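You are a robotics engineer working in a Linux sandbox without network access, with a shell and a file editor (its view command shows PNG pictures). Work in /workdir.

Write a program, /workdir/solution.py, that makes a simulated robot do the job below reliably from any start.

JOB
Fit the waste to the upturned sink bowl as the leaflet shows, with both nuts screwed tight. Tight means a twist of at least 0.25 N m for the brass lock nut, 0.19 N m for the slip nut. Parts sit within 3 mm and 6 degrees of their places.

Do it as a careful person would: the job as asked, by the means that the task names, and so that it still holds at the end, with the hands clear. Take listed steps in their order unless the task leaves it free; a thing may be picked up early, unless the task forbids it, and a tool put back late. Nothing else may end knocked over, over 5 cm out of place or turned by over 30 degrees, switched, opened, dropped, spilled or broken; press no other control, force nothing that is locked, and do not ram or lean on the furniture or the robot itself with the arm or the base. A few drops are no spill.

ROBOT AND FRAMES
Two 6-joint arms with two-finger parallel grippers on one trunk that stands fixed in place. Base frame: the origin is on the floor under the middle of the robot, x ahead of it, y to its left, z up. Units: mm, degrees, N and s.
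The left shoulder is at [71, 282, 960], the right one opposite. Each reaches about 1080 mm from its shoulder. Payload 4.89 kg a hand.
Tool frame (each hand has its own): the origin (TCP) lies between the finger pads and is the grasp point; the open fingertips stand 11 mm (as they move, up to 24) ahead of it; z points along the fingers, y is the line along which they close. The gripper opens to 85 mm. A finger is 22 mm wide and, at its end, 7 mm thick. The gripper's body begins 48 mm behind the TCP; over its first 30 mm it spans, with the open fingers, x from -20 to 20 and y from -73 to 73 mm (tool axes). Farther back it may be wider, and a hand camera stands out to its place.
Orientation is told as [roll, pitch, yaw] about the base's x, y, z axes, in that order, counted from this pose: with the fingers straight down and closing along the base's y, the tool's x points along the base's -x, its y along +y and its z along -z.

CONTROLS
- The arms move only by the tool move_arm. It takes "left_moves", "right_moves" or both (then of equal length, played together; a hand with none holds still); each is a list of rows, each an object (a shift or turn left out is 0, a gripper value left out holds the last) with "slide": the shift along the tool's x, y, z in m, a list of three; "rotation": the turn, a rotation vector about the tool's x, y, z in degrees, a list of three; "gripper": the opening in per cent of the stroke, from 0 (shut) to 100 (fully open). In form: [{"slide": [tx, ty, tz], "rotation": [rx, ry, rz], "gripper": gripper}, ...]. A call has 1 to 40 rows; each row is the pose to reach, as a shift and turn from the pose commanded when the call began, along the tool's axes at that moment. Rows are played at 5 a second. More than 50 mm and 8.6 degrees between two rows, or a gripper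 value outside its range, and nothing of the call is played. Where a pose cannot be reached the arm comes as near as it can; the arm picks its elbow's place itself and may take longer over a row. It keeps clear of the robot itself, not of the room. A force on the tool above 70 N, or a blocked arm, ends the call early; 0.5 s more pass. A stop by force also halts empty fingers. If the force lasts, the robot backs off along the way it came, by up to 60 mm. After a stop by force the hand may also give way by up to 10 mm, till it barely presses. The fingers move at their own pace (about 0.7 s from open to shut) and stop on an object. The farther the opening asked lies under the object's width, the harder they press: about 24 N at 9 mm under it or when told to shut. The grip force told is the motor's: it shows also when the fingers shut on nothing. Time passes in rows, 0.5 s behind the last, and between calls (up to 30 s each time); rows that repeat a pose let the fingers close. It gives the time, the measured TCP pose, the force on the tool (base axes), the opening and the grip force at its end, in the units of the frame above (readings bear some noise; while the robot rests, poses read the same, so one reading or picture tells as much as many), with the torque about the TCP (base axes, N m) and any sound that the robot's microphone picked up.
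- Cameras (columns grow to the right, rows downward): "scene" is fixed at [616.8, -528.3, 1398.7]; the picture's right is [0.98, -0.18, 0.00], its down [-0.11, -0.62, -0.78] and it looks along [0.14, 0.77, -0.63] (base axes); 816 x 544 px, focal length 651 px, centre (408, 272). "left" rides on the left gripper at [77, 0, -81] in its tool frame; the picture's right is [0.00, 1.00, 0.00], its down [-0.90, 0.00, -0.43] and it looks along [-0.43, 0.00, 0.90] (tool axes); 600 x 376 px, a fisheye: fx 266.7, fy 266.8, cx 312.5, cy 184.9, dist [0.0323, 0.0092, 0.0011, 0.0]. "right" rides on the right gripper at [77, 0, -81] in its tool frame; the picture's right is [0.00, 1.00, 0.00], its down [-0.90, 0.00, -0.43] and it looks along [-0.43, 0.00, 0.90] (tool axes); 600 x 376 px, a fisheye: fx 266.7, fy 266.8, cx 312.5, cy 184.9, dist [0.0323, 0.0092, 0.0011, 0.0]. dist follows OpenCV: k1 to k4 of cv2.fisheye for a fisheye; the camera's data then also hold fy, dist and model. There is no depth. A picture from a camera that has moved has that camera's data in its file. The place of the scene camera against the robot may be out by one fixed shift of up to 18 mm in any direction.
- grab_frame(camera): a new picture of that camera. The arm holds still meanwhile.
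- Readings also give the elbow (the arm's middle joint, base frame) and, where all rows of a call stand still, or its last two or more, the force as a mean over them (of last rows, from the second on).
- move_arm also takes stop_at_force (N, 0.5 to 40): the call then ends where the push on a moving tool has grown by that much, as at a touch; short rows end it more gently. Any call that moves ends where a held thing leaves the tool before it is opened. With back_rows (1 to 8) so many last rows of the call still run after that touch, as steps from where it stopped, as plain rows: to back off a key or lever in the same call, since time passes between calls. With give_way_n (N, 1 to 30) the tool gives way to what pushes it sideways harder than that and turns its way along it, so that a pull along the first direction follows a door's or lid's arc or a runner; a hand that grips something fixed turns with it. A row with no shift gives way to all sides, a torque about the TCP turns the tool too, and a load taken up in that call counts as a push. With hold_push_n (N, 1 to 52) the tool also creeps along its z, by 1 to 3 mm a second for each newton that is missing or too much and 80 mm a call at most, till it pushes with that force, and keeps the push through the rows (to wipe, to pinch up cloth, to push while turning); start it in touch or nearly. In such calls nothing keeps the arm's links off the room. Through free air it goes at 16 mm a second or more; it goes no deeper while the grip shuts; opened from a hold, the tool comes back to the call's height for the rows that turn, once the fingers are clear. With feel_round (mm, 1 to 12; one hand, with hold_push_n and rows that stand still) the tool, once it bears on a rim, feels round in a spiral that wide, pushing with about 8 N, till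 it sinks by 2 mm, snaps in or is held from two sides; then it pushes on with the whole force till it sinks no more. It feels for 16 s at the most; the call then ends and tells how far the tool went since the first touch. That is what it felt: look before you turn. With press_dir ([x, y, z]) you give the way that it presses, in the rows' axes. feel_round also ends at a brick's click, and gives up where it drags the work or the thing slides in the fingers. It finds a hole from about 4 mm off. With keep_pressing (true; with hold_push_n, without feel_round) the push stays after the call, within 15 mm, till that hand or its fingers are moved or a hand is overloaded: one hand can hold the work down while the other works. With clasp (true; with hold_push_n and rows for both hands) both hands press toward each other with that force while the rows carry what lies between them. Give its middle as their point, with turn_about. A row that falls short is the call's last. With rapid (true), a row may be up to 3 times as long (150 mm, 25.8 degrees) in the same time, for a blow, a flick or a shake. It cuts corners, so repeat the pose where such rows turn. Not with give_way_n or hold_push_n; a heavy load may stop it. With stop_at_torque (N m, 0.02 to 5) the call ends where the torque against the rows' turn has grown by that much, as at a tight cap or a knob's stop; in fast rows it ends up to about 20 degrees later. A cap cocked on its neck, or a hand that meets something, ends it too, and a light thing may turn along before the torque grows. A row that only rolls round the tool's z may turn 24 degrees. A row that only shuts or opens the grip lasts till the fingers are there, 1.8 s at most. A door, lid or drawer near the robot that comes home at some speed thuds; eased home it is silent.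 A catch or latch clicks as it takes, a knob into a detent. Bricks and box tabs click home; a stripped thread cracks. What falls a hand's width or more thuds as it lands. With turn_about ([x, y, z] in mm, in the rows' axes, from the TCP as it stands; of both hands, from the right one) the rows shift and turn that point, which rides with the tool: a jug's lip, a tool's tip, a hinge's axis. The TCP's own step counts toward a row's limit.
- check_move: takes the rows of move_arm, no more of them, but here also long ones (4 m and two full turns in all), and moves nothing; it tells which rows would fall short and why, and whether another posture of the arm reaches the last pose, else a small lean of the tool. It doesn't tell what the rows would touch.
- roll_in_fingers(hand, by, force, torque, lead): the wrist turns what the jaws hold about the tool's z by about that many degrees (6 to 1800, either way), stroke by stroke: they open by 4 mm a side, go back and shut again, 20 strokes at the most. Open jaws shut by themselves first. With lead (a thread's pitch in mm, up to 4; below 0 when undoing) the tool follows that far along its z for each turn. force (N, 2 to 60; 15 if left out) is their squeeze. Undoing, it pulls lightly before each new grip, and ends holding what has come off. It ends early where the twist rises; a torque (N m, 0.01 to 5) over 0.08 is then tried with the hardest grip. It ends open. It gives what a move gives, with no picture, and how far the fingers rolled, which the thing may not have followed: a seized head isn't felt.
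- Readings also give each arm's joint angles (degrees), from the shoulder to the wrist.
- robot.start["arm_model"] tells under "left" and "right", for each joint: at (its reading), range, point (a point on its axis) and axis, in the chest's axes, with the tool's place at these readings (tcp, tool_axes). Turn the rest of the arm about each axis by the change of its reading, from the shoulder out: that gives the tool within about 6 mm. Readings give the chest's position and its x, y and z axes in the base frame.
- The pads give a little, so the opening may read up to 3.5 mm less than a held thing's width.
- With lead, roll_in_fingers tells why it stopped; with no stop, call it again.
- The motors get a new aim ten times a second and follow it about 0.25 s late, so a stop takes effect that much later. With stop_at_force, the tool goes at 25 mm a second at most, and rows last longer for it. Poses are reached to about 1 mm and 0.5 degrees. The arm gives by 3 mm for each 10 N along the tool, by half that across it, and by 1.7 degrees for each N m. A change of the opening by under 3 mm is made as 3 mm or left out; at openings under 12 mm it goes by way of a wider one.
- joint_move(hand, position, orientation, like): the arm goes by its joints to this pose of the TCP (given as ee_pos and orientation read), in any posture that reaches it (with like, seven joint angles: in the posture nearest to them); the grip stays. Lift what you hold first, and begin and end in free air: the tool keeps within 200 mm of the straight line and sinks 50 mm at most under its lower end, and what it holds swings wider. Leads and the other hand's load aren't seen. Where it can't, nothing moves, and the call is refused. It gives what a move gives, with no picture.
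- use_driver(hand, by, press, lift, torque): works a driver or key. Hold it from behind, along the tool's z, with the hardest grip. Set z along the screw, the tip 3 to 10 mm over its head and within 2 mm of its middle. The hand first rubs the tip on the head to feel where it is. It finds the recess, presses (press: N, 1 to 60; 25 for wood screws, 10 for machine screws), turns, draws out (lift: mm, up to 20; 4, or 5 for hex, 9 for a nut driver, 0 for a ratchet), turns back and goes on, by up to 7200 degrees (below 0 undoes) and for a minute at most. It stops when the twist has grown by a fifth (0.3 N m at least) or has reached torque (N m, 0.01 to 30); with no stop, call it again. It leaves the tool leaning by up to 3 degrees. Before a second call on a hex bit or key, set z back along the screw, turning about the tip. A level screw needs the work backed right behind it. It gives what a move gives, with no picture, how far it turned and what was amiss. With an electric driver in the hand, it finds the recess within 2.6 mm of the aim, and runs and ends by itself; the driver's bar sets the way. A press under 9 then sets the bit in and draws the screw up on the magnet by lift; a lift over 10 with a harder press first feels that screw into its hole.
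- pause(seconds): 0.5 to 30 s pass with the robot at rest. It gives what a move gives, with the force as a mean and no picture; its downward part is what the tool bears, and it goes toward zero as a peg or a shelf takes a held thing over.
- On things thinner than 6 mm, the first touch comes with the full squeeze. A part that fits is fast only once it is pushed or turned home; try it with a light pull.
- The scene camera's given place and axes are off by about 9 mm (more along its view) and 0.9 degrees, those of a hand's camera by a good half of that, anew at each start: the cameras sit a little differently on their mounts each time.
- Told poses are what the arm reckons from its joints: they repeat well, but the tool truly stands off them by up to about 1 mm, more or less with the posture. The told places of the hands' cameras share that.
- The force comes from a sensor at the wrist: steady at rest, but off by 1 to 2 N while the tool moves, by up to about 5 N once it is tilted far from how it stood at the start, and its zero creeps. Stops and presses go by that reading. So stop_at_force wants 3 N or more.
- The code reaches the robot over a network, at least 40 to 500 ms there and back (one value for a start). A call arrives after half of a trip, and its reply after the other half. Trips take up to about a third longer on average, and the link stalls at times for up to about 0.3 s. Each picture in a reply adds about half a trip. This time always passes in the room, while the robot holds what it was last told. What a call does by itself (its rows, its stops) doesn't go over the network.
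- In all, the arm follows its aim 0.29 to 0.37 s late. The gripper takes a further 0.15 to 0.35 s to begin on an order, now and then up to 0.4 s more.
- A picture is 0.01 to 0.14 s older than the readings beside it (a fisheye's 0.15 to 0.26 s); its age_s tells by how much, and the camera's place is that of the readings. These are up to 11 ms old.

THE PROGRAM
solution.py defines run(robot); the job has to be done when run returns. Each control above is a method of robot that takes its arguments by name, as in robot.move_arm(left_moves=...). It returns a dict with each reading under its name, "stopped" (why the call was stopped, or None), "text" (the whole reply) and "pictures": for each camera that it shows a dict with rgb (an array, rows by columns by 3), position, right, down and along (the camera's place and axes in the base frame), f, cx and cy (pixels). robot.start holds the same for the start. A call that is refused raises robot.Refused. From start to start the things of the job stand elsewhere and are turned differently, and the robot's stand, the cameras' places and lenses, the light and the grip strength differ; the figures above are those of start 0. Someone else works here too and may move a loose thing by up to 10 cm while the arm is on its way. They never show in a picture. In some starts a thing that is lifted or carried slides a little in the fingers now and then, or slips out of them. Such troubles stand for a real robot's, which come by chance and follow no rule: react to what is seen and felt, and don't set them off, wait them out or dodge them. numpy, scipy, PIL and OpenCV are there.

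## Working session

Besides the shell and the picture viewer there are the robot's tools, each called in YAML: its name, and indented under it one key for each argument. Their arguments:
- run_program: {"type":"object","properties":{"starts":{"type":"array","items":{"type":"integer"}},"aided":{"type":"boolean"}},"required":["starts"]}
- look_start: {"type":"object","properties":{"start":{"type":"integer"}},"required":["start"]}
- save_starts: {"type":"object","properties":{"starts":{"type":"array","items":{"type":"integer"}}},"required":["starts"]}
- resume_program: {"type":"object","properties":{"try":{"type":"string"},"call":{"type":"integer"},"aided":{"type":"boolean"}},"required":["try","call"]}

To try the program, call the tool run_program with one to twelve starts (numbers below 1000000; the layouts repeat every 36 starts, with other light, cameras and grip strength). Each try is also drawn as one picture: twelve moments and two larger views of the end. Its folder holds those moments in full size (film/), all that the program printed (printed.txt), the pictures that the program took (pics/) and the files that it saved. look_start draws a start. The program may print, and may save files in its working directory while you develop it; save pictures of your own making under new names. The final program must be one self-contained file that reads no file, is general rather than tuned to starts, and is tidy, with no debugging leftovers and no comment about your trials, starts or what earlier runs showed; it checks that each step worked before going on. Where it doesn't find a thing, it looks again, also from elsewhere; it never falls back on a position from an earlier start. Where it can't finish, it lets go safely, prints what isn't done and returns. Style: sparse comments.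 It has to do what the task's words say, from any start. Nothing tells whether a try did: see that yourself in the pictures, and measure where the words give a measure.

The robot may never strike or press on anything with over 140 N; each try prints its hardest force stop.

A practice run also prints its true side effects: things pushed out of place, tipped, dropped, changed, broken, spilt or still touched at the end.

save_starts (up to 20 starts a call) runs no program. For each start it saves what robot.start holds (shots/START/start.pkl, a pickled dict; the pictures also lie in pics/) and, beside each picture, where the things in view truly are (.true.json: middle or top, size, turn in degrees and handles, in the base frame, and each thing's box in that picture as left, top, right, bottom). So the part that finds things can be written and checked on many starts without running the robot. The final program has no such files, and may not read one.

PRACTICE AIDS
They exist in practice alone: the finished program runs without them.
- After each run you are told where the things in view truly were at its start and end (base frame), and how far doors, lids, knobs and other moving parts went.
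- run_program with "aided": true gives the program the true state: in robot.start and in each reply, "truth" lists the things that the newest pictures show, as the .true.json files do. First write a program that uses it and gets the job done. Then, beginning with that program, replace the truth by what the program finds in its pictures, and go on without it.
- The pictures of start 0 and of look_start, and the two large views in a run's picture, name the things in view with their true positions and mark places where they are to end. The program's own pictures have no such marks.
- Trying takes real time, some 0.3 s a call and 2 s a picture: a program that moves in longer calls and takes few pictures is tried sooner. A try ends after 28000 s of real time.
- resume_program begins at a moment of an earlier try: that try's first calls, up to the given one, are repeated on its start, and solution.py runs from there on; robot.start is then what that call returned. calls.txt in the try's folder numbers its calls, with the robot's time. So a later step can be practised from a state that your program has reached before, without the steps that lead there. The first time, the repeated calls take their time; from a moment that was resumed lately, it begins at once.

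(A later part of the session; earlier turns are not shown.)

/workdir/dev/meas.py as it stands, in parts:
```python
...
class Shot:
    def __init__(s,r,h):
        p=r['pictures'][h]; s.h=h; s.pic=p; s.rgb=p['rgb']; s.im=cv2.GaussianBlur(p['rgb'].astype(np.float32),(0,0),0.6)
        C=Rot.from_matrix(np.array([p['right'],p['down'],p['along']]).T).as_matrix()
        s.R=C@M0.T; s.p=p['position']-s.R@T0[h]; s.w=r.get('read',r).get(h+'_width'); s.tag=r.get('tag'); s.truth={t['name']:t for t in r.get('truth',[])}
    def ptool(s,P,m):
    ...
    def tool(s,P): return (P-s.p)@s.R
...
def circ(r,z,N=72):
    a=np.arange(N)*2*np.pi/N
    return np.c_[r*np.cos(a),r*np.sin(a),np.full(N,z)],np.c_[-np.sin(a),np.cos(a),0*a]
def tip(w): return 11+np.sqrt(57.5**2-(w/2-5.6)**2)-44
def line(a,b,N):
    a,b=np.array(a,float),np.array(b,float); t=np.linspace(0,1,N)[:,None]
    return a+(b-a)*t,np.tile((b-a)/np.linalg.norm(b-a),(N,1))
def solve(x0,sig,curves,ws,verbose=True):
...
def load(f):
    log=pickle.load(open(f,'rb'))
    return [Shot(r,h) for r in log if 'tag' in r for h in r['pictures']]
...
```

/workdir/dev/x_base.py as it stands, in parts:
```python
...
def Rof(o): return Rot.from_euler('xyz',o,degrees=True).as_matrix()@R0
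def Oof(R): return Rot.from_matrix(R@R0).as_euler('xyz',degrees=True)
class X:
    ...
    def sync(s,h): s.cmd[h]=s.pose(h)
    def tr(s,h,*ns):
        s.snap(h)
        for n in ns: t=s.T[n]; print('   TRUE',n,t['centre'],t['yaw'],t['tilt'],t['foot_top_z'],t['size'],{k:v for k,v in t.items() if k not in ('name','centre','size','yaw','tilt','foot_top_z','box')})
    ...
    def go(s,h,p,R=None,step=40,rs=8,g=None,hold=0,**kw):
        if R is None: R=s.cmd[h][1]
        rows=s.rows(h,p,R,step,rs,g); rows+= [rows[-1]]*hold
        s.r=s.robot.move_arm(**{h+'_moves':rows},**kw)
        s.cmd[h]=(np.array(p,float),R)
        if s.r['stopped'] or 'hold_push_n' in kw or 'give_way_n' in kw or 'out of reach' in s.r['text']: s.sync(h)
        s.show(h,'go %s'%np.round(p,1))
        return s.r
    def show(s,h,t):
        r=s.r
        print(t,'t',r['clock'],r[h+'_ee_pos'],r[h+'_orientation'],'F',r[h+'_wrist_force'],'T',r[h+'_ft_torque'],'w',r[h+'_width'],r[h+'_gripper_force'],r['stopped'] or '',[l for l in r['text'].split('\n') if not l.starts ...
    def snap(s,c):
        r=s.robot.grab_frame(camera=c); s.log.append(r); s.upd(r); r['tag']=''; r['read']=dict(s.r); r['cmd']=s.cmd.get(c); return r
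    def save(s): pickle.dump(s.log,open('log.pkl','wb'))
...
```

```bash
cd /workdir; sed -n 26,50p runs/006*/printed.txt | cut -c1-160; cat > /tmp/k.py <<'E'
import sys; sys.path.insert(0,'dev')
from meas import *
log=pickle.load(open('runs/006_start11/log.pkl','rb'))
S=[Shot(r,'left') for r in log[:24]]
def pads2(w,dz=-.68,xf=10.63,xn=8.85,dw=-.17):
    z=tip(w)+dz; out=[]
    for sg in (1,-1):
        y=sg*(w+dw)/2
        for a,b,N in (((-xf,y,z-30),(-xf,y,z-3),20),((-xf+3,y,z),(xn-3,y,z),14),((xn,y+sg*1.5,z),(xn,y+sg*5.5,z),6)):
            P,T=line(a,b,N); out.append((P,T*sg))
    return np.vstack([o[0] for o in out]),np.vstack([o[1] for o in out])
m,sd=solve(np.zeros(6),[4,4,8,.5,.5,.5],lambda x:[(s,x,*pads2(s.w),1,True) for s in S],[20,20,12,8,4,2,2]); print(m,sd)
c=np.array([762,347,759.]); o=[]
for s,r in zip(S,log):
    x,_=solve(s.tool(c),[9]*3,lambda x:[(s,m,circ(q,0,180)[0]@s.R+x,circ(q,0,180)[1]@s.R,0,True) for q in (55.7,43.3)],[4,2,2,1.5],False)
    o.append(np.r_[s.p+s.R@x-c, r['cmd'][0]+r['cmd'][1]@x-c, s.p-r['cmd'][0], Rot.from_matrix(s.R@r['cmd'][1].T).as_rotvec(degrees=True)])
o=np.array(o); print(o[::2]); print(o.std(0))
sc=[r['pictures']['scene']['rgb'][100:480,150:600,::-1] for r in log if 'scene' in r['pictures']]
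lf=[log[i-1]['pictures']['left']['rgb'][::-1,::-1,::-1][:,75:525] for i,r in enumerate(log) if 'scene' in r['pictures']]
cv2.imwrite('v/a.jpg',np.vstack([np.hstack(sc),np.hstack(lf)]))
E
python3 /tmp/k.py
```

```text
dict_keys(['stopped', 'text', 'clock', 'left_ee_pos', 'left_orientation', 'left_wrist_force', 'left_mean force', 'left_ft_torque', 'left_width', 'left_gripper_f
go [621. 314. 859.] t 43.4 [619.7, 313.5, 858.9] [-0.2, -0.2, 0.0] F [-0.1, -0.4, -0.3] T [0.07, -0.01, 0.0] w 85.3 0.1  
   TRUE rubber seal [621.0, 314.0, 759.0] -77.0 0 [757.0, 761.0] [110.0, 110.0, 4.0] {}
go [609.9 362.  808.5] t 45.2 [609.3, 361.6, 808.2] [0.1, 0.3, 12.9] F [-0.1, 0.2, 0.2] T [-0.03, -0.03, 0.0] w 34.6 0.1  
go [609.9 362.  778.5] t 47.2 [609.3, 361.5, 778.6] [0.1, 0.3, 12.9] F [0.2, 0.3, 0.6] T [-0.04, 0.01, 0.01] w 34.6 0.1  
go [609.9 362.  778.5] t 49.4 [609.2, 361.5, 778.5] [0.1, 0.3, 12.9] F [0.0, 0.3, 0.6] T [-0.04, -0.01, 0.01] w 13.7 23.4  
   TRUE rubber seal [620.0, 314.0, 759.0] -78.0 1 [757.0, 762.0] [110.0, 110.0, 4.0] {}
go [609.9 362.  808.5] t 51.4 [609.3, 361.4, 808.3] [0.1, 0.2, 12.9] F [0.3, 0.2, -0.8] T [-0.02, 0.04, -0.01] w 13.7 22.6  
   TRUE rubber seal [620.0, 314.0, 789.0] -78.0 1 [786.0, 791.0] [110.0, 110.0, 4.0] {}
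go [609.9 362.  938.5] t 53.8 [609.8, 361.8, 938.5] [0.1, 0.3, 12.9] F [-0.6, 0.3, -0.9] T [-0.04, -0.09, -0.01] w 13.7 22.9  
   TRUE rubber seal [621.0, 314.0, 919.0] -78.0 1 [917.0, 922.0] [110.0, 110.0, 4.0] {}
go [741.9 153.  930.5] t 57.0 [741.5, 153.4, 930.2] [0.1, 0.3, 12.9] F [-0.4, 0.8, -0.4] T [-0.11, -0.07, 0.01] w 13.7 23.1  
   TRUE rubber seal [752.0, 106.0, 911.0] -78.0 1 [908.0, 914.0] [110.0, 110.0, 4.0] {}
go [741.9 153.  880.5] t 60.0 [741.6, 153.2, 880.5] [0.1, 0.3, 12.9] F [-0.5, 0.0, 0.1] T [0.02, -0.08, 0.0] w 13.7 22.4  
   TRUE rubber seal [752.0, 106.0, 861.0] -78.0 1 [859.0, 864.0] [110.0, 110.0, 4.0] {}
go [741.9 153.  840.5] t 63.1 [741.6, 153.3, 864.3] [0.0, 0.3, 12.9] F [-0.5, 1.2, 1.0] T [-0.03, -0.08, 0.0] w 13.7 22.8 stopped in row 11 (left hand): the for
   TRUE rubber seal [752.0, 106.0, 845.0] -78.0 1 [842.0, 848.0] [110.0, 110.0, 4.0] {}
go [741.6 153.3 868.3] t 64.7 [741.4, 153.2, 868.3] [0.2, -0.2, 12.9] F [-0.2, 0.2, -0.5] T [-0.03, -0.03, 0.0] w 13.7 22.6  
go [741.6 153.3 868.3] t 66.5 [741.4, 153.3, 868.3] [0.2, -0.2, 12.9] F [-0.2, 0.3, -0.3] T [-0.05, -0.03, -0.01] w 18.4 0.0  
   TRUE rubber seal [752.0, 105.0, 828.0] -78.0 2 [823.0, 834.0] [110.0, 110.0, 4.0] {}
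go [741.9 153.  930.5] t 68.5 [741.5, 153.2, 930.5] [0.2, -0.2, 12.9] F [-0.8, -0.1, -0.3] T [0.01, -0.13, -0.02] w 18.4 0.0  
   TRUE rubber seal [752.0, 105.0, 828.0] -78.0 2 [823.0, 834.0] [110.0, 110.0, 4.0] {}
go [762. 347. 858.] t 70.7 [761.2, 346.9, 858.1] [0.1, -0.2, 12.9] F [-0.3, -0.4, -0.2] T [0.06, -0.07, 0.01] w 18.4 0.1  
   TRUE fibre ring [762.0, 347.0, 758.0] -77.0 0 [757.0, 759.0] [110.0, 110.0, 2.0] {}
go [750.9 395.  807.5] t 72.5 [750.7, 394.6, 807.6] [0.2, -0.2, 12.9] F [-0.4, -0.2, 0.2] T [0.02, -0.07, 0.0] w 34.6 0.1  
n 1913 med 0.073
[ 4.6   0.45 -0.84 -0.03  0.54 -0.1 ] [0.14 0.18 0.07 0.09 0.06 0.02]
[[ 0.08  0.21  0.41  0.49  0.22  0.18 -0.55 -0.01  0.17 -0.05 -0.18  0.13]
 [ 0.23  0.22  0.21  0.6   0.65  0.42 -0.51 -0.44 -0.26 -0.05 -0.17  0.13]
 [ 0.11  0.22  0.17  0.59  0.42  0.54 -0.62 -0.21 -0.42 -0.05 -0.17  0.15]
 [ 0.39  0.41 -0.03  0.08  0.37  0.08  0.15  0.05 -0.17 -0.06 -0.18  0.13]
 [ 0.34  0.35  0.31  0.03  0.72  0.23  0.16 -0.36  0.02 -0.06 -0.18  0.12]
 [ 0.13  0.43  0.24  0.07  0.28 -0.06 -0.08  0.14  0.24 -0.05 -0.18  0.13]
 [ 0.1   0.68  0.17  0.26  0.37  0.5  -0.36  0.36 -0.42  0.01 -0.24 -0.15]
 [ 0.1   0.07  0.2  -0.16  0.81  0.65  0.3  -0.46 -0.43 -0.32  0.05 -0.01]
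 [ 0.19  0.41  0.21  0.19  0.21  0.52  0.21  0.15 -0.22 -0.07  0.26  0.3 ]
 [ 0.31  0.47  0.1   0.09  0.61  0.63  0.14 -0.11 -0.56 -0.14 -0.1   0.24]
 [ 0.    0.3   0.14 -0.26  0.63  0.07  0.01 -0.17 -0.03 -0.25 -0.29  0.13]
 [ 0.04  0.37  0.38  0.16  0.36  0.56 -0.27  0.36 -0.24 -0.37 -0.18 -0.1 ]]
[0.22 0.15 0.2  0.3  0.26 0.27 0.3  0.31 0.26 0.1  0.11 0.12]
```

View /workdir/v/a.jpg

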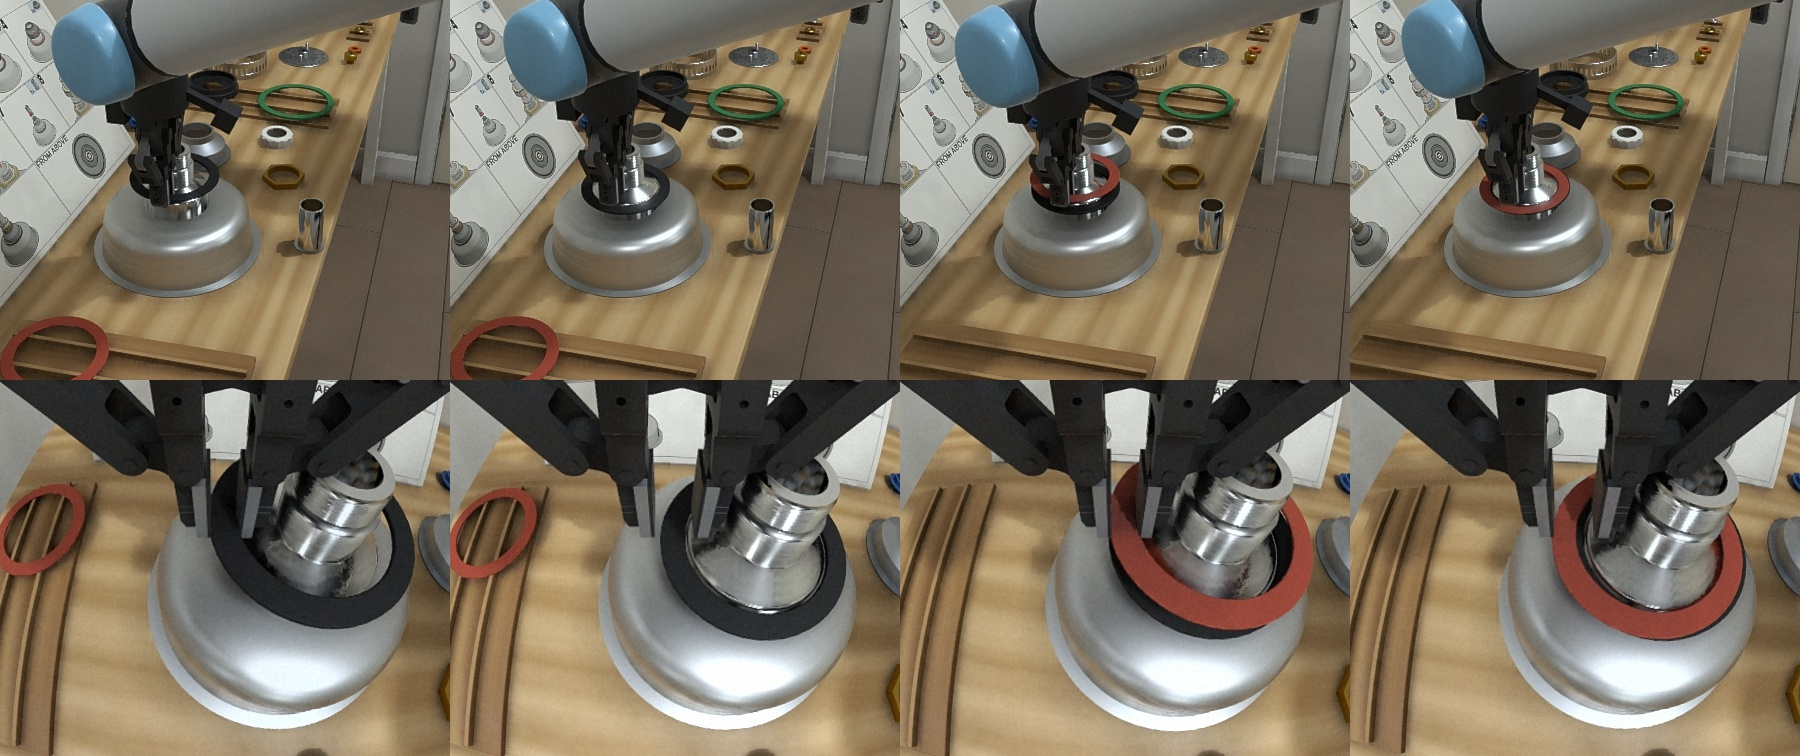

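```bash
cd /workdir; grep -n " 68\.\| 66\." runs/006*/calls.txt; sed -i "s/,r\['stopped'\] or '',\[l for l/,[l[:230].split('; the commanded')[0] for l/" dev/x_base.py; cat dev/x_base.py > solution.py; cat >> solution.py <<'E'
def run(robot):
    x=X(robot); T=x.T; h='left'; n='rubber seal'
    b=np.array([753,105,741.]); R=Rof([0,0,13])
    x.go(h,b+[0,0,190],R,g=100,hold=3); x.tr(h,n)
    x.go(h,b+[0,0,110],R,stop_at_force=5); x.tr(h,n)
    for z in (100,96,92,88,84,80,77):
        r=x.go(h,b+[0,0,z],R,stop_at_force=15,hold=2); x.tr(h,n)
        if r['stopped']: break
    x.snap('scene')
    x.go(h,b+[0,0,170],R,hold=2); x.tr(h,n)
    x.save()
E
```

```text
68:68 66.5 s move_arm
69:69 66.6 s grab_frame
70:70 66.8 s grab_frame
71:71 68.5 s move_arm
72:72 68.7 s grab_frame
```

resume_program:
  try: "006_start11"
  call: 71
  aided: true

```text
start 11: the program ran to its end; ended at 88 s after 21 calls; force stops 0; side effects: none; picture: runs/007_start11/film.png
truly, at the start (base frame, mm): rubber seal middle [621.0, 314.0, 759.0], turned -77.0 degrees; fibre ring middle [762.0, 347.0, 758.0], turned -77.0 degrees; pressure cup middle [840.0, -105.0, 762.0], turned -82.0 degrees; flanged washer middle [971.0, -142.0, 750.0], turned -86.0 degrees; tail pipe middle [593.0, 37.0, 773.0], turned -21.0 degrees; brass lock nut middle [687.0, -96.0, 746.0], turned 60.0 degrees; slip nut middle [742.0, -197.0, 749.0], turned -48.0 degrees; chamber gasket middle [756.0, -315.0, 759.0], turned -81.0 degrees; ring board middle [692.0, 330.0, 749.0], turned -77.0 degrees; upturned sink bowl middle [753.0, 105.0, 812.0], turned -81.0 degrees; gasket board middle [830.0, -303.0, 749.0], turned -81.0 degrees
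truly, at the end (base frame, mm): rubber seal middle [753.0, 105.0, 822.0], turned -78.0 degrees; fibre ring middle [762.0, 347.0, 758.0], turned -77.0 degrees; pressure cup middle [840.0, -105.0, 762.0], turned -82.0 degrees; flanged washer middle [971.0, -142.0, 750.0], turned -86.0 degrees; tail pipe middle [593.0, 37.0, 773.0], turned -21.0 degrees; brass lock nut middle [687.0, -96.0, 746.0], turned 60.0 degrees; slip nut middle [742.0, -197.0, 749.0], turned -48.0 degrees; upturned sink bowl middle [753.0, 105.0, 812.0], turned -81.0 degrees; sink waste leaflet middle [998.0, 145.0, 873.0], turned -81.0 degrees; ring board middle [692.0, 330.0, 749.0], turned -77.0 degrees; chamber gasket middle [756.0, -315.0, 759.0], turned -81.0 degrees; gasket board middle [830.0, -303.0, 749.0], turned -81.0 degrees; splash guard middle [909.0, -290.0, 768.0], turned -81.0 degrees
go [753. 105. 931.] t 70.3 [752.9, 104.3, 930.8] [-0.1, 0.1, 13.2] F [0.1, 1.2, 0.0] T [-0.17, 0.02, 0.01] w 85.0 0.0 
   TRUE rubber seal [752.0, 105.0, 828.0] -78.0 2 [823.0, 834.0] [110.0, 110.0, 4.0] {}
go [753. 105. 851.] t 74.5 [753.2, 104.2, 851.3] [-0.1, 0.0, 13.2] F [-0.2, 0.2, -0.3] T [-0.03, -0.03, 0.01] w 85.0 0.0 
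   TRUE rubber seal [752.0, 105.0, 828.0] -78.0 2 [823.0, 834.0] [110.0, 110.0, 4.0] {}
go [753. 105. 841.] t 76.3 [753.1, 104.3, 842.6] [-0.4, 0.0, 13.1] F [-1.3, 0.6, 3.3] T [-0.19, -0.14, -0.02] w 85.7 0.9 
   TRUE rubber seal [752.0, 105.0, 828.0] -78.0 2 [824.0, 833.0] [110.0, 110.0, 4.0] {}
go [753. 105. 837.] t 78.0 [753.4, 104.0, 840.9] [-0.2, -0.2, 13.2] F [-2.7, 1.0, 8.4] T [-0.01, -0.11, -0.01] w 85.7 1.1 
   TRUE rubber seal [752.0, 105.0, 828.0] -78.0 1 [825.0, 831.0] [110.0, 110.0, 4.0] {}
go [753. 105. 833.] t 79.6 [753.9, 103.9, 839.2] [-0.1, -0.2, 13.2] F [-2.0, 1.2, 13.4] T [-0.02, -0.03, -0.02] w 85.7 1.7 
   TRUE rubber seal [753.0, 105.0, 826.0] -78.0 0 [824.0, 828.0] [110.0, 110.0, 4.0] {}
go [753. 105. 829.] t 81.2 [754.3, 104.4, 837.5] [0.0, -0.3, 13.2] F [-2.8, 0.4, 16.5] T [0.17, -0.03, 0.02] w 85.7 2.3 
   TRUE rubber seal [753.0, 105.0, 824.0] -78.0 0 [822.0, 827.0] [110.0, 110.0, 4.0] {}
go [753. 105. 825.] t 82.8 [754.1, 104.2, 836.8] [0.6, -0.4, 13.3] F [-3.4, 1.5, 23.2] T [0.51, 0.03, 0.07] w 85.7 1.8 
   TRUE rubber seal [753.0, 105.0, 824.0] -78.0 1 [821.0, 827.0] [110.0, 110.0, 4.0] {}
go [753. 105. 821.] t 84.4 [754.2, 104.2, 836.4] [1.0, -0.6, 13.3] F [-4.8, 1.9, 30.4] T [0.81, 0.08, 0.11] w 85.7 1.8 
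   TRUE rubber seal [753.0, 105.0, 823.0] -78.0 1 [820.0, 827.0] [110.0, 110.0, 4.0] {}
go [753. 105. 818.] t 86.0 [754.2, 104.3, 834.9] [0.4, -0.7, 13.4] F [-6.8, 2.8, 32.8] T [0.53, 0.06, 0.14] w 85.7 1.7 
   TRUE rubber seal [753.0, 105.0, 822.0] -78.0 1 [819.0, 825.0] [110.0, 110.0, 4.0] {}
go [753. 105. 911.] t 88.2 [753.4, 104.4, 910.9] [-0.1, 0.0, 13.2] F [0.1, 0.4, -0.6] T [-0.06, 0.0, -0.02] w 85.0 0.1 
   TRUE rubber seal [753.0, 105.0, 822.0] -78.0 1 [819.0, 825.0] [110.0, 110.0, 4.0] {}
```

```bash
cd /workdir; cat > dev/lg.py <<'E'
import sys, cv2, numpy as np, pickle, glob
# lg.py runprefix ncols scale x0,y0,x1,y1(of the 180-rotated picture) idx...
log=pickle.load(open(glob.glob(f'runs/{sys.argv[1]}*/log.pkl')[0],'rb'))
nc,sc=int(sys.argv[2]),float(sys.argv[3]); c=list(map(int,sys.argv[4].split(',')))
ims=[]
for i in map(int,sys.argv[5:]):
    (h,p),=log[i]['pictures'].items(); im=p['rgb'][:,:,::-1]
    if h!='scene': im=im[::-1,::-1][c[1]:c[3],c[0]:c[2]]
    else:
        t={t['name']:t for t in log[i].get('truth',[])}.get('upturned sink bowl'); u=(408,272)
        if t:
            d=np.array(t['centre'])+[0,0,50]-p['position']; u=(p['cx']+p['f']*(d@p['right'])/(d@p['along']),p['cy']+p['f']*(d@p['down'])/(d@p['along']))
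        im=cv2.getRectSubPix(np.ascontiguousarray(im),(c[2]-c[0],c[3]-c[1]),(float(u[0]),float(u[1])))
    im=cv2.resize((255*(im/255.)**.75).astype(np.uint8),None,fx=sc,fy=sc,interpolation=cv2.INTER_CUBIC)
    cv2.putText(im,str(i),(4,14),0,0.5,(0,255,255),1); ims.append(im)
while len(ims)%nc: ims.append(ims[0]*0)
cv2.imwrite('v/a.jpg',np.vstack([np.hstack(ims[r:r+nc]) for r in range(0,len(ims),nc)]))
E
python3 dev/lg.py 007 3 2 150,20,430,240 0 1 2 4 8 10
```

```text
(no output)
```

View /workdir/v/a.jpg

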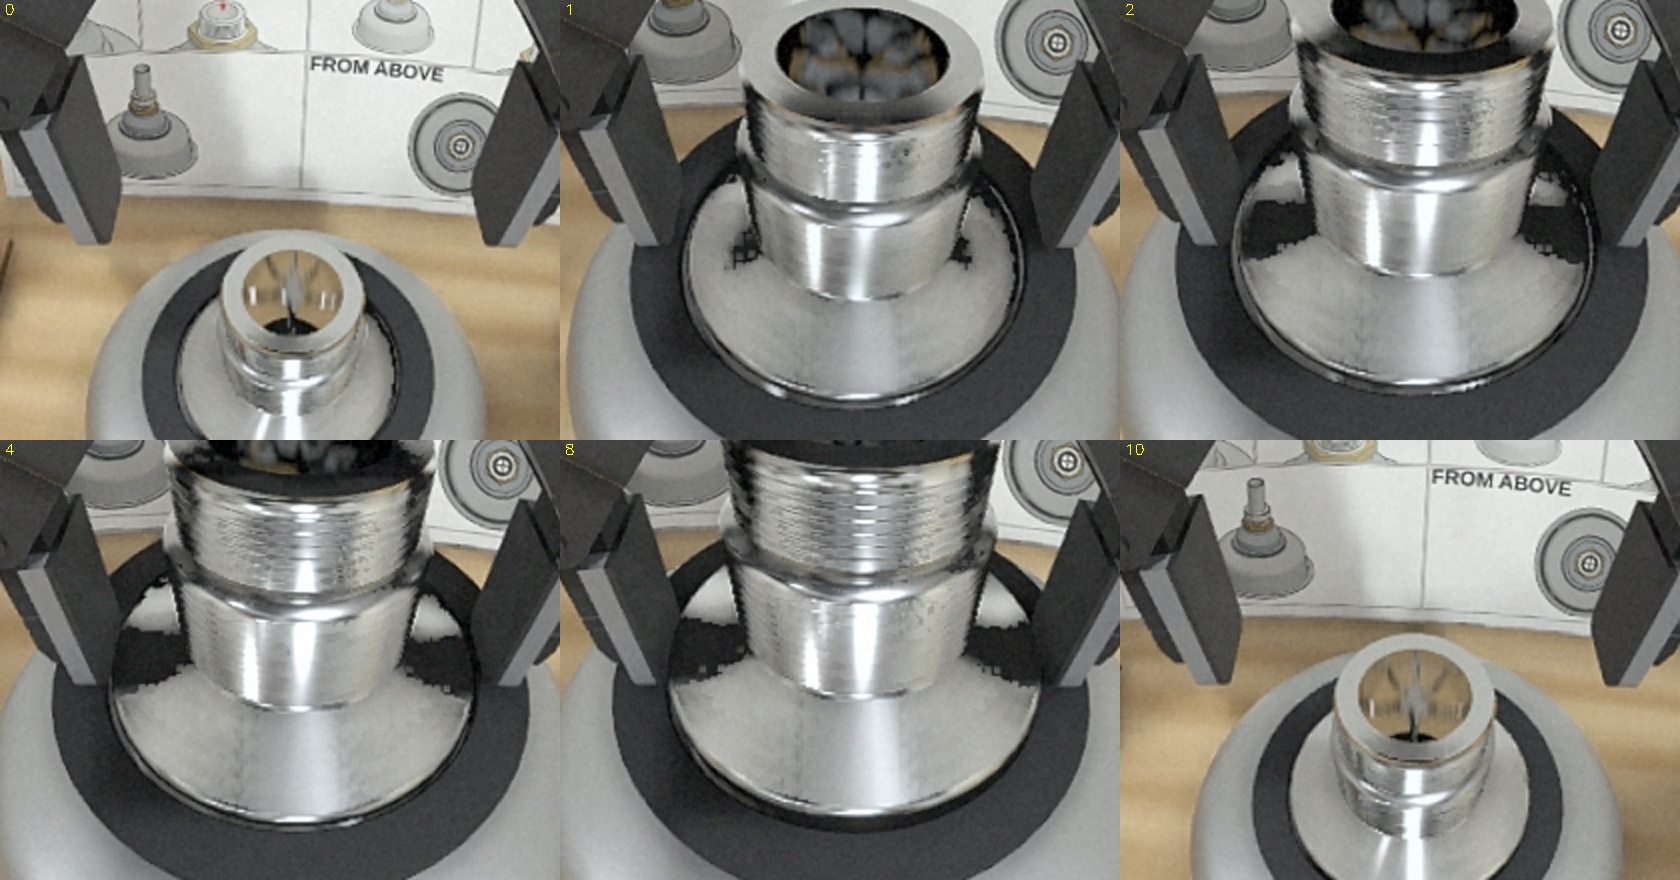

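```bash
cd /workdir; cat dev/x_base.py > solution.py; cat >> solution.py <<'E'
def run(robot):
    x=X(robot); T=x.T; h='left'; n='rubber seal'
    b=np.array([753,105,741.]); R=Rof([0,0,13])
    x.go(h,b+[-55,0,190],R,g=0,hold=3)
    for z,yaws in ((82,(0,120,0,-120)),(74,(-120,0,120)),(66,(120,0,-120))):
        for y in yaws:
            y0=Oof(x.cmd[h][1])[2]
            for yy in np.linspace(y0,y,4)[1:] if abs(y-y0)>20 else [y]:
                R=Rof([0,0,yy]); x.show=lambda *a:None
                x.go(h,b+R[:,0]*56+[0,0,125],R)
            del x.show
            x.go(h,b+R[:,0]*56+[0,0,z+24-3],R,stop_at_force=25,hold=3); x.tr(h,n)
            x.show=lambda *a:None
            x.go(h,b+R[:,0]*56+[0,0,125],R)
        x.tr(h,n); x.snap('scene')
    del x.show
    x.go(h,b+R[:,0]*56+[0,0,190],R)
    x.go(h,b+[0,0,190],Rof([0,0,0]),g=100)
    x.go(h,b+[0,0,70],stop_at_force=6,hold=2); x.tr(h,n)
    x.go(h,b+[0,0,170],hold=2); x.tr(h,n)
    x.save()
E
```

```text
(no output)
```

resume_program:
  try: "006_start11"
  call: 71
  aided: true

```text
start 11: the program ran to its end; ended at 162 s after 67 calls; force stops 0; side effects: none; picture: runs/008_start11/film.png
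truly, at the start (base frame, mm): rubber seal middle [621.0, 314.0, 759.0], turned -77.0 degrees; fibre ring middle [762.0, 347.0, 758.0], turned -77.0 degrees; pressure cup middle [840.0, -105.0, 762.0], turned -82.0 degrees; flanged washer middle [971.0, -142.0, 750.0], turned -86.0 degrees; tail pipe middle [593.0, 37.0, 773.0], turned -21.0 degrees; brass lock nut middle [687.0, -96.0, 746.0], turned 60.0 degrees; slip nut middle [742.0, -197.0, 749.0], turned -48.0 degrees; chamber gasket middle [756.0, -315.0, 759.0], turned -81.0 degrees; ring board middle [692.0, 330.0, 749.0], turned -77.0 degrees; upturned sink bowl middle [753.0, 105.0, 812.0], turned -81.0 degrees; gasket board middle [830.0, -303.0, 749.0], turned -81.0 degrees
truly, at the end (base frame, mm): rubber seal middle [754.0, 105.0, 807.0], turned -78.0 degrees; fibre ring middle [762.0, 347.0, 758.0], turned -77.0 degrees; pressure cup middle [840.0, -105.0, 762.0], turned -82.0 degrees; flanged washer middle [971.0, -142.0, 750.0], turned -86.0 degrees; tail pipe middle [593.0, 37.0, 773.0], turned -21.0 degrees; brass lock nut middle [687.0, -96.0, 746.0], turned 60.0 degrees; slip nut middle [742.0, -197.0, 749.0], turned -48.0 degrees; upturned sink bowl middle [753.0, 105.0, 812.0], turned -81.0 degrees; sink waste leaflet middle [998.0, 145.0, 873.0], turned -81.0 degrees; ring board middle [692.0, 330.0, 749.0], turned -77.0 degrees; chamber gasket middle [756.0, -315.0, 759.0], turned -81.0 degrees; gasket board middle [830.0, -303.0, 749.0], turned -81.0 degrees; splash guard middle [909.0, -290.0, 768.0], turned -81.0 degrees
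.  153.5 844. ] t 100.5 [780.7, 153.1, 846.3] [0.3, -0.4, -119.7] F [-1.7, 0.4, 4.9] T [-0.02, -0.05, 0.01] w 0.0 13.6 
   TRUE rubber seal [753.0, 105.0, 820.0] -78.0 1 [818.0, 823.0] [110.0, 110.0, 4.0] {}
   TRUE rubber seal [753.0, 105.0, 820.0] -78.0 1 [818.0, 823.0] [110.0, 110.0, 4.0] {}
go [781.  153.5 836. ] t 105.7 [781.3, 152.7, 839.2] [0.4, -0.5, -119.7] F [-1.4, 0.2, 5.4] T [-0.13, -0.02, -0.02] w 0.0 13.0 
   TRUE rubber seal [753.0, 105.0, 817.0] -78.0 6 [808.0, 827.0] [110.0, 110.0, 4.0] {}
go [697. 105. 836.] t 115.0 [697.4, 103.7, 839.0] [-0.2, -0.4, 0.3] F [-1.3, 0.2, 6.3] T [-0.03, -0.04, 0.01] w 0.0 16.2 
   TRUE rubber seal [753.0, 105.0, 815.0] -79.0 7 [805.0, 826.0] [110.0, 110.0, 4.0] {}
go [781.   56.5 836. ] t 124.1 [782.1, 55.8, 839.0] [-0.1, 0.2, 120.1] F [-0.2, 0.1, 4.7] T [-0.11, -0.07, 0.03] w 0.0 16.4 
   TRUE rubber seal [754.0, 105.0, 812.0] -78.0 3 [806.0, 818.0] [110.0, 110.0, 4.0] {}
   TRUE rubber seal [754.0, 105.0, 812.0] -78.0 3 [806.0, 818.0] [110.0, 110.0, 4.0] {}
go [781.   56.5 828. ] t 129.6 [781.3, 55.4, 833.6] [-0.1, 0.0, 120.1] F [-2.2, 1.5, 10.5] T [-0.04, 0.13, 0.02] w 0.0 16.4 
   TRUE rubber seal [753.0, 105.0, 809.0] -78.0 3 [804.0, 815.0] [110.0, 110.0, 4.0] {}
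go [697. 105. 828.] t 139.1 [697.4, 104.2, 832.9] [-0.3, -0.3, 0.5] F [-3.4, 1.4, 11.4] T [0.02, -0.05, 0.01] w 0.0 13.2 
   TRUE rubber seal [754.0, 105.0, 807.0] -78.0 1 [804.0, 811.0] [110.0, 110.0, 4.0] {}
go [781.  153.5 828. ] t 148.7 [780.8, 152.8, 832.8] [0.0, -0.3, -119.5] F [-2.6, 1.2, 11.2] T [-0.09, 0.11, 0.0] w 0.0 13.3 
   TRUE rubber seal [754.0, 105.0, 807.0] -78.0 1 [805.0, 810.0] [110.0, 110.0, 4.0] {}
   TRUE rubber seal [754.0, 105.0, 807.0] -78.0 1 [805.0, 810.0] [110.0, 110.0, 4.0] {}
go [781.  153.5 931. ] t 151.4 [780.9, 153.5, 930.3] [0.1, -0.1, -120.0] F [0.3, 0.1, -0.7] T [-0.01, 0.03, -0.01] w 0.0 16.8 
go [753. 105. 931.] t 155.2 [753.0, 104.9, 931.0] [0.0, 0.0, 0.3] F [0.0, 0.7, -0.2] T [-0.1, -0.01, 0.0] w 85.3 0.1 
go [753. 105. 811.] t 160.2 [753.6, 104.4, 834.7] [-0.1, 0.0, 0.2] F [-0.2, 0.6, 0.5] T [-0.09, -0.02, 0.01] w 85.3 0.0 ['stopped in row 3 (left hand): the force on the tool changed by as much as was asked']
   TRUE rubber seal [754.0, 105.0, 807.0] -78.0 1 [805.0, 810.0] [110.0, 110.0, 4.0] {}
go [753. 105. 911.] t 162.0 [752.7, 105.0, 910.8] [-0.1, 0.0, 0.2] F [-0.4, 0.3, -0.8] T [-0.05, -0.06, -0.01] w 85.3 0.0 
   TRUE rubber seal [754.0, 105.0, 807.0] -78.0 1 [805.0, 810.0] [110.0, 110.0, 4.0] {}
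```

```bash
cd /workdir
tail -2 runs/008*/calls.txt; cat dev/x_base.py > solution.py; cat >> solution.py <<'E'
def run(robot):
    x=X(robot); T=x.T; h='left'; n='fibre ring'
    b=np.array([753,105,741.]); R=Rof([0,0,13])
    x.go(h,[762,347,930],R); x.tr(h,n)
    c=np.array(T[n]['centre']); e=R[:,1]
    g=c+e*49.3+[0,0,24.5-5]
    x.show=lambda *a:None
    x.go(h,g+[0,0,30],R,g=40,hold=2)
    x.go(h,g,R,stop_at_force=5)
    x.go(h,g,R,g=0,hold=3)
    x.go(h,g+[0,0,160],R,step=30,hold=2)
    g=b+e*49.3+[0,0,24.5-5]
    x.go(h,g+[0,0,170],R,step=30,hold=2)
    x.go(h,g+[0,0,108],R,stop_at_force=4); x.tr(h,n)
    x.go(h,x.cmd[h][0],R,g=22,hold=3); x.tr(h,n)
    x.go(h,g+[0,0,170],R,hold=2,g=100); x.tr(h,n)
    x.go(h,[500,400,1050],R)
    del x.show
    h='right'; n='pressure cup'
    x.go(h,[840,-105,930],R); x.tr(h,n); c=np.array(T[n]['centre']); c[2]=741
    dz=34.5+20
    x.go(h,c+[0,0,90],R); x.go(h,c+[0,0,dz],R,stop_at_force=5); x.go(h,c+[0,0,dz],g=0,hold=3)
    x.go(h,c+[0,0,dz+155]); x.tr(h,n)
    x.go(h,b+[0,0,dz+155],step=30); x.tr(h,n)
    x.go(h,b+[0,0,dz+66],stop_at_force=8,hold=2); x.tr(h,n,'fibre ring','rubber seal')
    x.go(h,x.cmd[h][0],hold=8,hold_push_n=15); x.tr(h,n,'fibre ring','rubber seal')
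    x.go(h,x.cmd[h][0],g=100,hold=3)
    x.go(h,b+[0,0,200]); x.tr(h,n,'fibre ring','rubber seal')
    n='brass lock nut'; c=np.array(T[n]['centre']); c[2]=741
    x.go(h,c+[0,0,200]); x.tr(h,n); c=np.array(T[n]['centre']); c[2]=741
    R=Rof([0,0,(T[n]['yaw']+30+30)%60-30]); dz=1.5+20
    x.go(h,c+[0,0,60],R); x.tr(h,n); x.go(h,c+[0,0,dz],R,stop_at_force=5); x.go(h,c+[0,0,dz],g=0,hold=3)
    x.go(h,c+[0,0,dz+155]); x.tr(h,n)
    x.go(h,b+[0,0,dz+155],step=30); x.tr(h,n)
    x.go(h,b+[0,0,dz+110],stop_at_force=5,hold=2); x.tr(h,n)
    x.go(h,x.cmd[h][0],hold=8,hold_push_n=5); x.tr(h,n)
    for k in range(3):
        x.r=robot.roll_in_fingers(hand=h,by=(360,1800,1800)[k],lead=2.3,torque=0.45); x.show(h,'roll'); x.sync(h); x.tr(h,n)
    x.save()
E
```

```text
137 162.0 s move_arm
138 162.1 s grab_frame
```

resume_program:
  try: "008_start11"
  call: 137
  aided: true

```text
start 11: the program ran to its end; ended at 238 s after 50 calls; force stops 2, the hardest at 111 N; side effects: none; picture: runs/009_start11/film.png
truly, at the start (base frame, mm): rubber seal middle [621.0, 314.0, 759.0], turned -77.0 degrees; fibre ring middle [762.0, 347.0, 758.0], turned -77.0 degrees; pressure cup middle [840.0, -105.0, 762.0], turned -82.0 degrees; flanged washer middle [971.0, -142.0, 750.0], turned -86.0 degrees; tail pipe middle [593.0, 37.0, 773.0], turned -21.0 degrees; brass lock nut middle [687.0, -96.0, 746.0], turned 60.0 degrees; slip nut middle [742.0, -197.0, 749.0], turned -48.0 degrees; chamber gasket middle [756.0, -315.0, 759.0], turned -81.0 degrees; ring board middle [692.0, 330.0, 749.0], turned -77.0 degrees; upturned sink bowl middle [753.0, 105.0, 812.0], turned -81.0 degrees; gasket board middle [830.0, -303.0, 749.0], turned -81.0 degrees
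truly, at the end (base frame, mm): rubber seal middle [695.0, -97.0, 819.0], turned -97.0 degrees; fibre ring middle [693.0, -97.0, 822.0], turned -98.0 degrees; pressure cup middle [863.0, -100.0, 762.0], turned -79.0 degrees; flanged washer middle [971.0, -142.0, 750.0], turned -86.0 degrees; tail pipe middle [593.0, 37.0, 773.0], turned -21.0 degrees; brass lock nut middle [687.0, -96.0, 746.0], turned 59.0 degrees; slip nut middle [751.0, -193.0, 749.0], turned -44.0 degrees; upturned sink bowl middle [694.0, -96.0, 824.0], turned -100.0 degrees; sink waste leaflet middle [998.0, 145.0, 873.0], turned -81.0 degrees; ring board middle [692.0, 330.0, 749.0], turned -77.0 degrees; gasket board middle [830.0, -303.0, 749.0], turned -81.0 degrees; chamber gasket middle [756.0, -315.0, 759.0], turned -81.0 degrees; splash guard middle [909.0, -290.0, 768.0], turned -81.0 degrees
 762.5] t 219.7 [692.6, -93.4, 900.3] [0.0, -1.8, -7.7] F [-0.5, -0.2, 0.4] T [0.02, 0.0, 0.1] w 1.1 0.1 ['stops so far: 1, the hardest at 111 N', 'stopped in row 1 (right hand): the force on the tool changed by as much as was asked']
go [687.  -96.  762.5] t 221.1 [693.8, -93.4, 900.7] [-0.3, -1.8, -7.7] F [-2.2, 1.2, 5.3] T [-0.05, 0.13, 0.01] w 0.0 14.6 ['stops so far: 2, the hardest at 111 N', 'stopped in row 3 (right hand): the force on the tool passed its limit at 102 N (the readings are from after the stop)']
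go [687.  -96.  917.5] t 222.1 [686.6, -95.8, 916.6] [-0.3, -2.1, -7.7] F [1.3, 0.9, 0.2] T [-0.04, 0.0, -0.02] w 0.0 14.5 ['stops so far: 2, the hardest at 111 N']
   TRUE brass lock nut [687.0, -96.0, 746.0] 59.0 0 [741.0, 751.0] [56.0, 65.0, 10.0] {}
go [753.  105.  917.5] t 224.7 [752.2, 104.6, 917.6] [-0.4, -2.0, -7.7] F [0.2, 0.5, -0.2] T [-0.06, 0.0, 0.0] w 0.0 14.5 ['stops so far: 2, the hardest at 111 N']
   TRUE brass lock nut [687.0, -96.0, 746.0] 59.0 0 [741.0, 751.0] [56.0, 65.0, 10.0] {}
go [753.  105.  872.5] t 227.8 [752.4, 104.6, 872.8] [-0.3, -2.0, -7.7] F [0.6, 0.1, 0.5] T [-0.01, 0.09, 0.02] w 0.0 13.8 ['stops so far: 2, the hardest at 111 N']
   TRUE brass lock nut [687.0, -96.0, 746.0] 59.0 0 [741.0, 751.0] [56.0, 65.0, 10.0] {}
go [753.  105.  872.5] t 230.6 [752.9, 105.3, 858.1] [-0.3, -2.0, -7.7] F [0.3, -0.3, 0.2] T [0.03, 0.03, 0.02] w 0.0 14.3 ['stops so far: 2, the hardest at 111 N']
   TRUE brass lock nut [687.0, -96.0, 746.0] 59.0 0 [741.0, 751.0] [56.0, 65.0, 10.0] {}
roll t 233.1 [753.0, 105.3, 858.2] [-0.3, -2.0, -7.7] F [0.4, -0.1, -0.1] T [0.01, 0.04, 0.01] w 0.0 13.9 ['stops so far: 2, the hardest at 111 N', 'fingers rolled: 0.0', 'strokes: 0', 'stopped: the jaws are shut, and hold nothing']
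   TRUE brass lock nut [687.0, -96.0, 746.0] 59.0 0 [741.0, 751.0] [56.0, 65.0, 10.0] {}
roll t 235.6 [753.0, 105.3, 858.3] [-0.3, -2.0, -7.7] F [0.3, -0.3, 0.1] T [0.03, 0.03, 0.02] w 0.0 13.8 ['stops so far: 2, the hardest at 111 N', 'fingers rolled: 0.0', 'strokes: 0', 'stopped: the jaws are shut, and hold nothing']
   TRUE brass lock nut [687.0, -96.0, 746.0] 59.0 0 [741.0, 751.0] [56.0, 65.0, 10.0] {}
roll t 238.1 [753.0, 105.3, 858.2] [-0.3, -2.0, -7.7] F [0.1, -0.2, 0.1] T [0.03, 0.0, 0.02] w 0.0 14.1 ['stops so far: 2, the hardest at 111 N', 'fingers rolled: 0.0', 'strokes: 0', 'stopped: the jaws are shut, and hold nothing']
   TRUE brass lock nut [687.0, -96.0, 746.0] 59.0 0 [741.0, 751.0] [56.0, 65.0, 10.0] {}
```

```bash
cd /workdir; head -32 runs/009*/printed.txt | cut -c1-270;  python3 dev/lg.py 009 4 1.3 130,0,470,290 2 3 4 5 6 7 8 9
```

```text
go [762 347 930] t 164.2 [761.8, 346.5, 929.3] [-0.2, 0.1, 12.9] F [-0.6, -0.3, -0.5] T [0.06, -0.08, -0.01] w 85.3 0.1 
   TRUE fibre ring [762.0, 347.0, 758.0] -77.0 0 [757.0, 759.0] [110.0, 110.0, 2.0] {}
   TRUE fibre ring [752.0, 105.0, 848.0] -77.0 1 [846.0, 850.0] [110.0, 110.0, 2.0] {}
   TRUE fibre ring [753.0, 104.0, 810.0] -79.0 1 [809.0, 812.0] [110.0, 110.0, 2.0] {}
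   TRUE fibre ring [753.0, 103.0, 810.0] -79.0 1 [809.0, 812.0] [110.0, 110.0, 2.0] {}
go [ 840 -105  930] t 189.0 [839.7, -104.6, 929.3] [0.0, 0.4, 12.9] F [0.3, 0.4, -0.1] T [-0.07, 0.02, 0.0] w 85.3 0.1 
   TRUE pressure cup [840.0, -105.0, 762.0] -82.0 0 [741.0, 784.0] [106.0, 106.0, 43.0] {}
go [ 840. -105.  831.] t 190.6 [840.3, -105.2, 830.5] [0.0, 0.2, 12.9] F [0.3, 0.3, 0.5] T [-0.04, 0.05, 0.01] w 85.3 0.0 
go [ 840.  -105.   795.5] t 192.8 [839.8, -105.1, 795.3] [0.0, 0.2, 12.9] F [0.1, 0.4, 0.2] T [-0.06, 0.02, 0.02] w 85.3 0.1 
go [ 840.  -105.   795.5] t 195.1 [839.7, -105.1, 795.4] [0.0, 0.2, 12.9] F [0.1, 0.5, 0.3] T [-0.03, 0.03, 0.03] w 55.1 22.7 
go [ 840.  -105.   950.5] t 196.9 [839.3, -105.0, 941.5] [0.0, -0.1, 12.9] F [0.3, -0.3, -0.3] T [0.04, 0.02, 0.0] w 0.0 14.5 ['stopped in row 4 (right hand): the held thing left the tool']
   TRUE pressure cup [863.0, -100.0, 762.0] -79.0 0 [741.0, 784.0] [106.0, 106.0, 43.0] {}
go [753.  105.  950.5] t 199.5 [753.3, 104.9, 950.6] [-0.1, -0.2, 12.9] F [0.2, 0.3, 0.0] T [-0.04, 0.01, 0.0] w 0.0 18.3 
   TRUE pressure cup [863.0, -100.0, 762.0] -79.0 0 [741.0, 784.0] [106.0, 106.0, 43.0] {}
go [753.  105.  861.5] t 203.4 [753.3, 104.5, 888.2] [0.0, -0.2, 12.9] F [-0.2, -0.4, 1.6] T [-0.04, 0.07, 0.01] w 0.0 12.7 ['stopped in row 3 (right hand): the force on the tool changed by as much as was asked']
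   TRUE pressure cup [863.0, -100.0, 762.0] -79.0 0 [741.0, 784.0] [106.0, 106.0, 43.0] {}
   TRUE fibre ring [753.0, 104.0, 810.0] -79.0 1 [809.0, 812.0] [110.0, 110.0, 2.0] {}
   TRUE rubber seal [754.0, 104.0, 807.0] -78.0 1 [805.0, 810.0] [110.0, 110.0, 4.0] {}
go [753.3 104.5 888.2] t 206.2 [753.2, 104.5, 888.1] [0.0, -0.3, 12.9] F [-0.8, -3.5, 16.2] T [-0.13, 0.22, 0.0] w 0.0 12.9 
   TRUE pressure cup [863.0, -100.0, 762.0] -79.0 0 [741.0, 784.0] [106.0, 106.0, 43.0] {}
   TRUE fibre ring [753.0, 104.0, 810.0] -79.0 1 [809.0, 812.0] [110.0, 110.0, 2.0] {}
   TRUE rubber seal [754.0, 104.0, 807.0] -78.0 1 [805.0, 810.0] [110.0, 110.0, 4.0] {}
go [753.2 104.5 888.1] t 213.2 [753.3, 104.5, 888.7] [0.0, -0.1, 13.0] F [1.1, 0.6, 3.5] T [-0.17, 0.32, 0.04] w 2.2 0.1 
go [753. 105. 941.] t 214.4 [752.7, 105.4, 929.5] [-0.1, -0.1, 13.0] F [0.0, 0.2, -9.8] T [-0.03, 0.02, -0.01] w 2.2 0.0 
   TRUE pressure cup [863.0, -100.0, 762.0] -79.0 0 [741.0, 784.0] [106.0, 106.0, 43.0] {}
   TRUE fibre ring [753.0, 105.0, 851.0] -79.0 1 [849.0, 852.0] [110.0, 110.0, 2.0] {}
   TRUE rubber seal [754.0, 105.0, 848.0] -78.0 1 [845.0, 850.0] [110.0, 110.0, 4.0] {}
go [687. -96. 941.] t 216.6 [686.8, -95.8, 929.3] [-0.1, -0.1, 12.9] F [-0.1, 0.6, -10.2] T [-0.1, -0.04, 0.0] w 2.2 0.0 
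   TRUE brass lock nut [687.0, -96.0, 746.0] 60.0 0 [741.0, 751.0] [56.0, 65.0, 10.0] {}
go [687. -96. 801.] t 218.4 [692.4, -93.4, 900.3] [0.0, -1.8, -7.7] F [-0.7, 0.4, 4.0] T [0.03, 0.06, -0.09] w 1.1 0.0 ['stops so far: 1, the hardest at 111 N', 'stopped in row 5 (right hand): the force on the tool passed its limit at 111 N (the readings are from after 
   TRUE brass lock nut [687.0, -96.0, 746.0] 59.0 0 [741.0, 751.0] [56.0, 65.0, 10.0] {}
go [687.  -96.  762.5] t 219.7 [692.6, -93.4, 900.3] [0.0, -1.8, -7.7] F [-0.5, -0.2, 0.4] T [0.02, 0.0, 0.1] w 1.1 0.1 ['stops so far: 1, the hardest at 111 N', 'stopped in row 1 (right hand): the force on the tool changed by as much as was asked']
```

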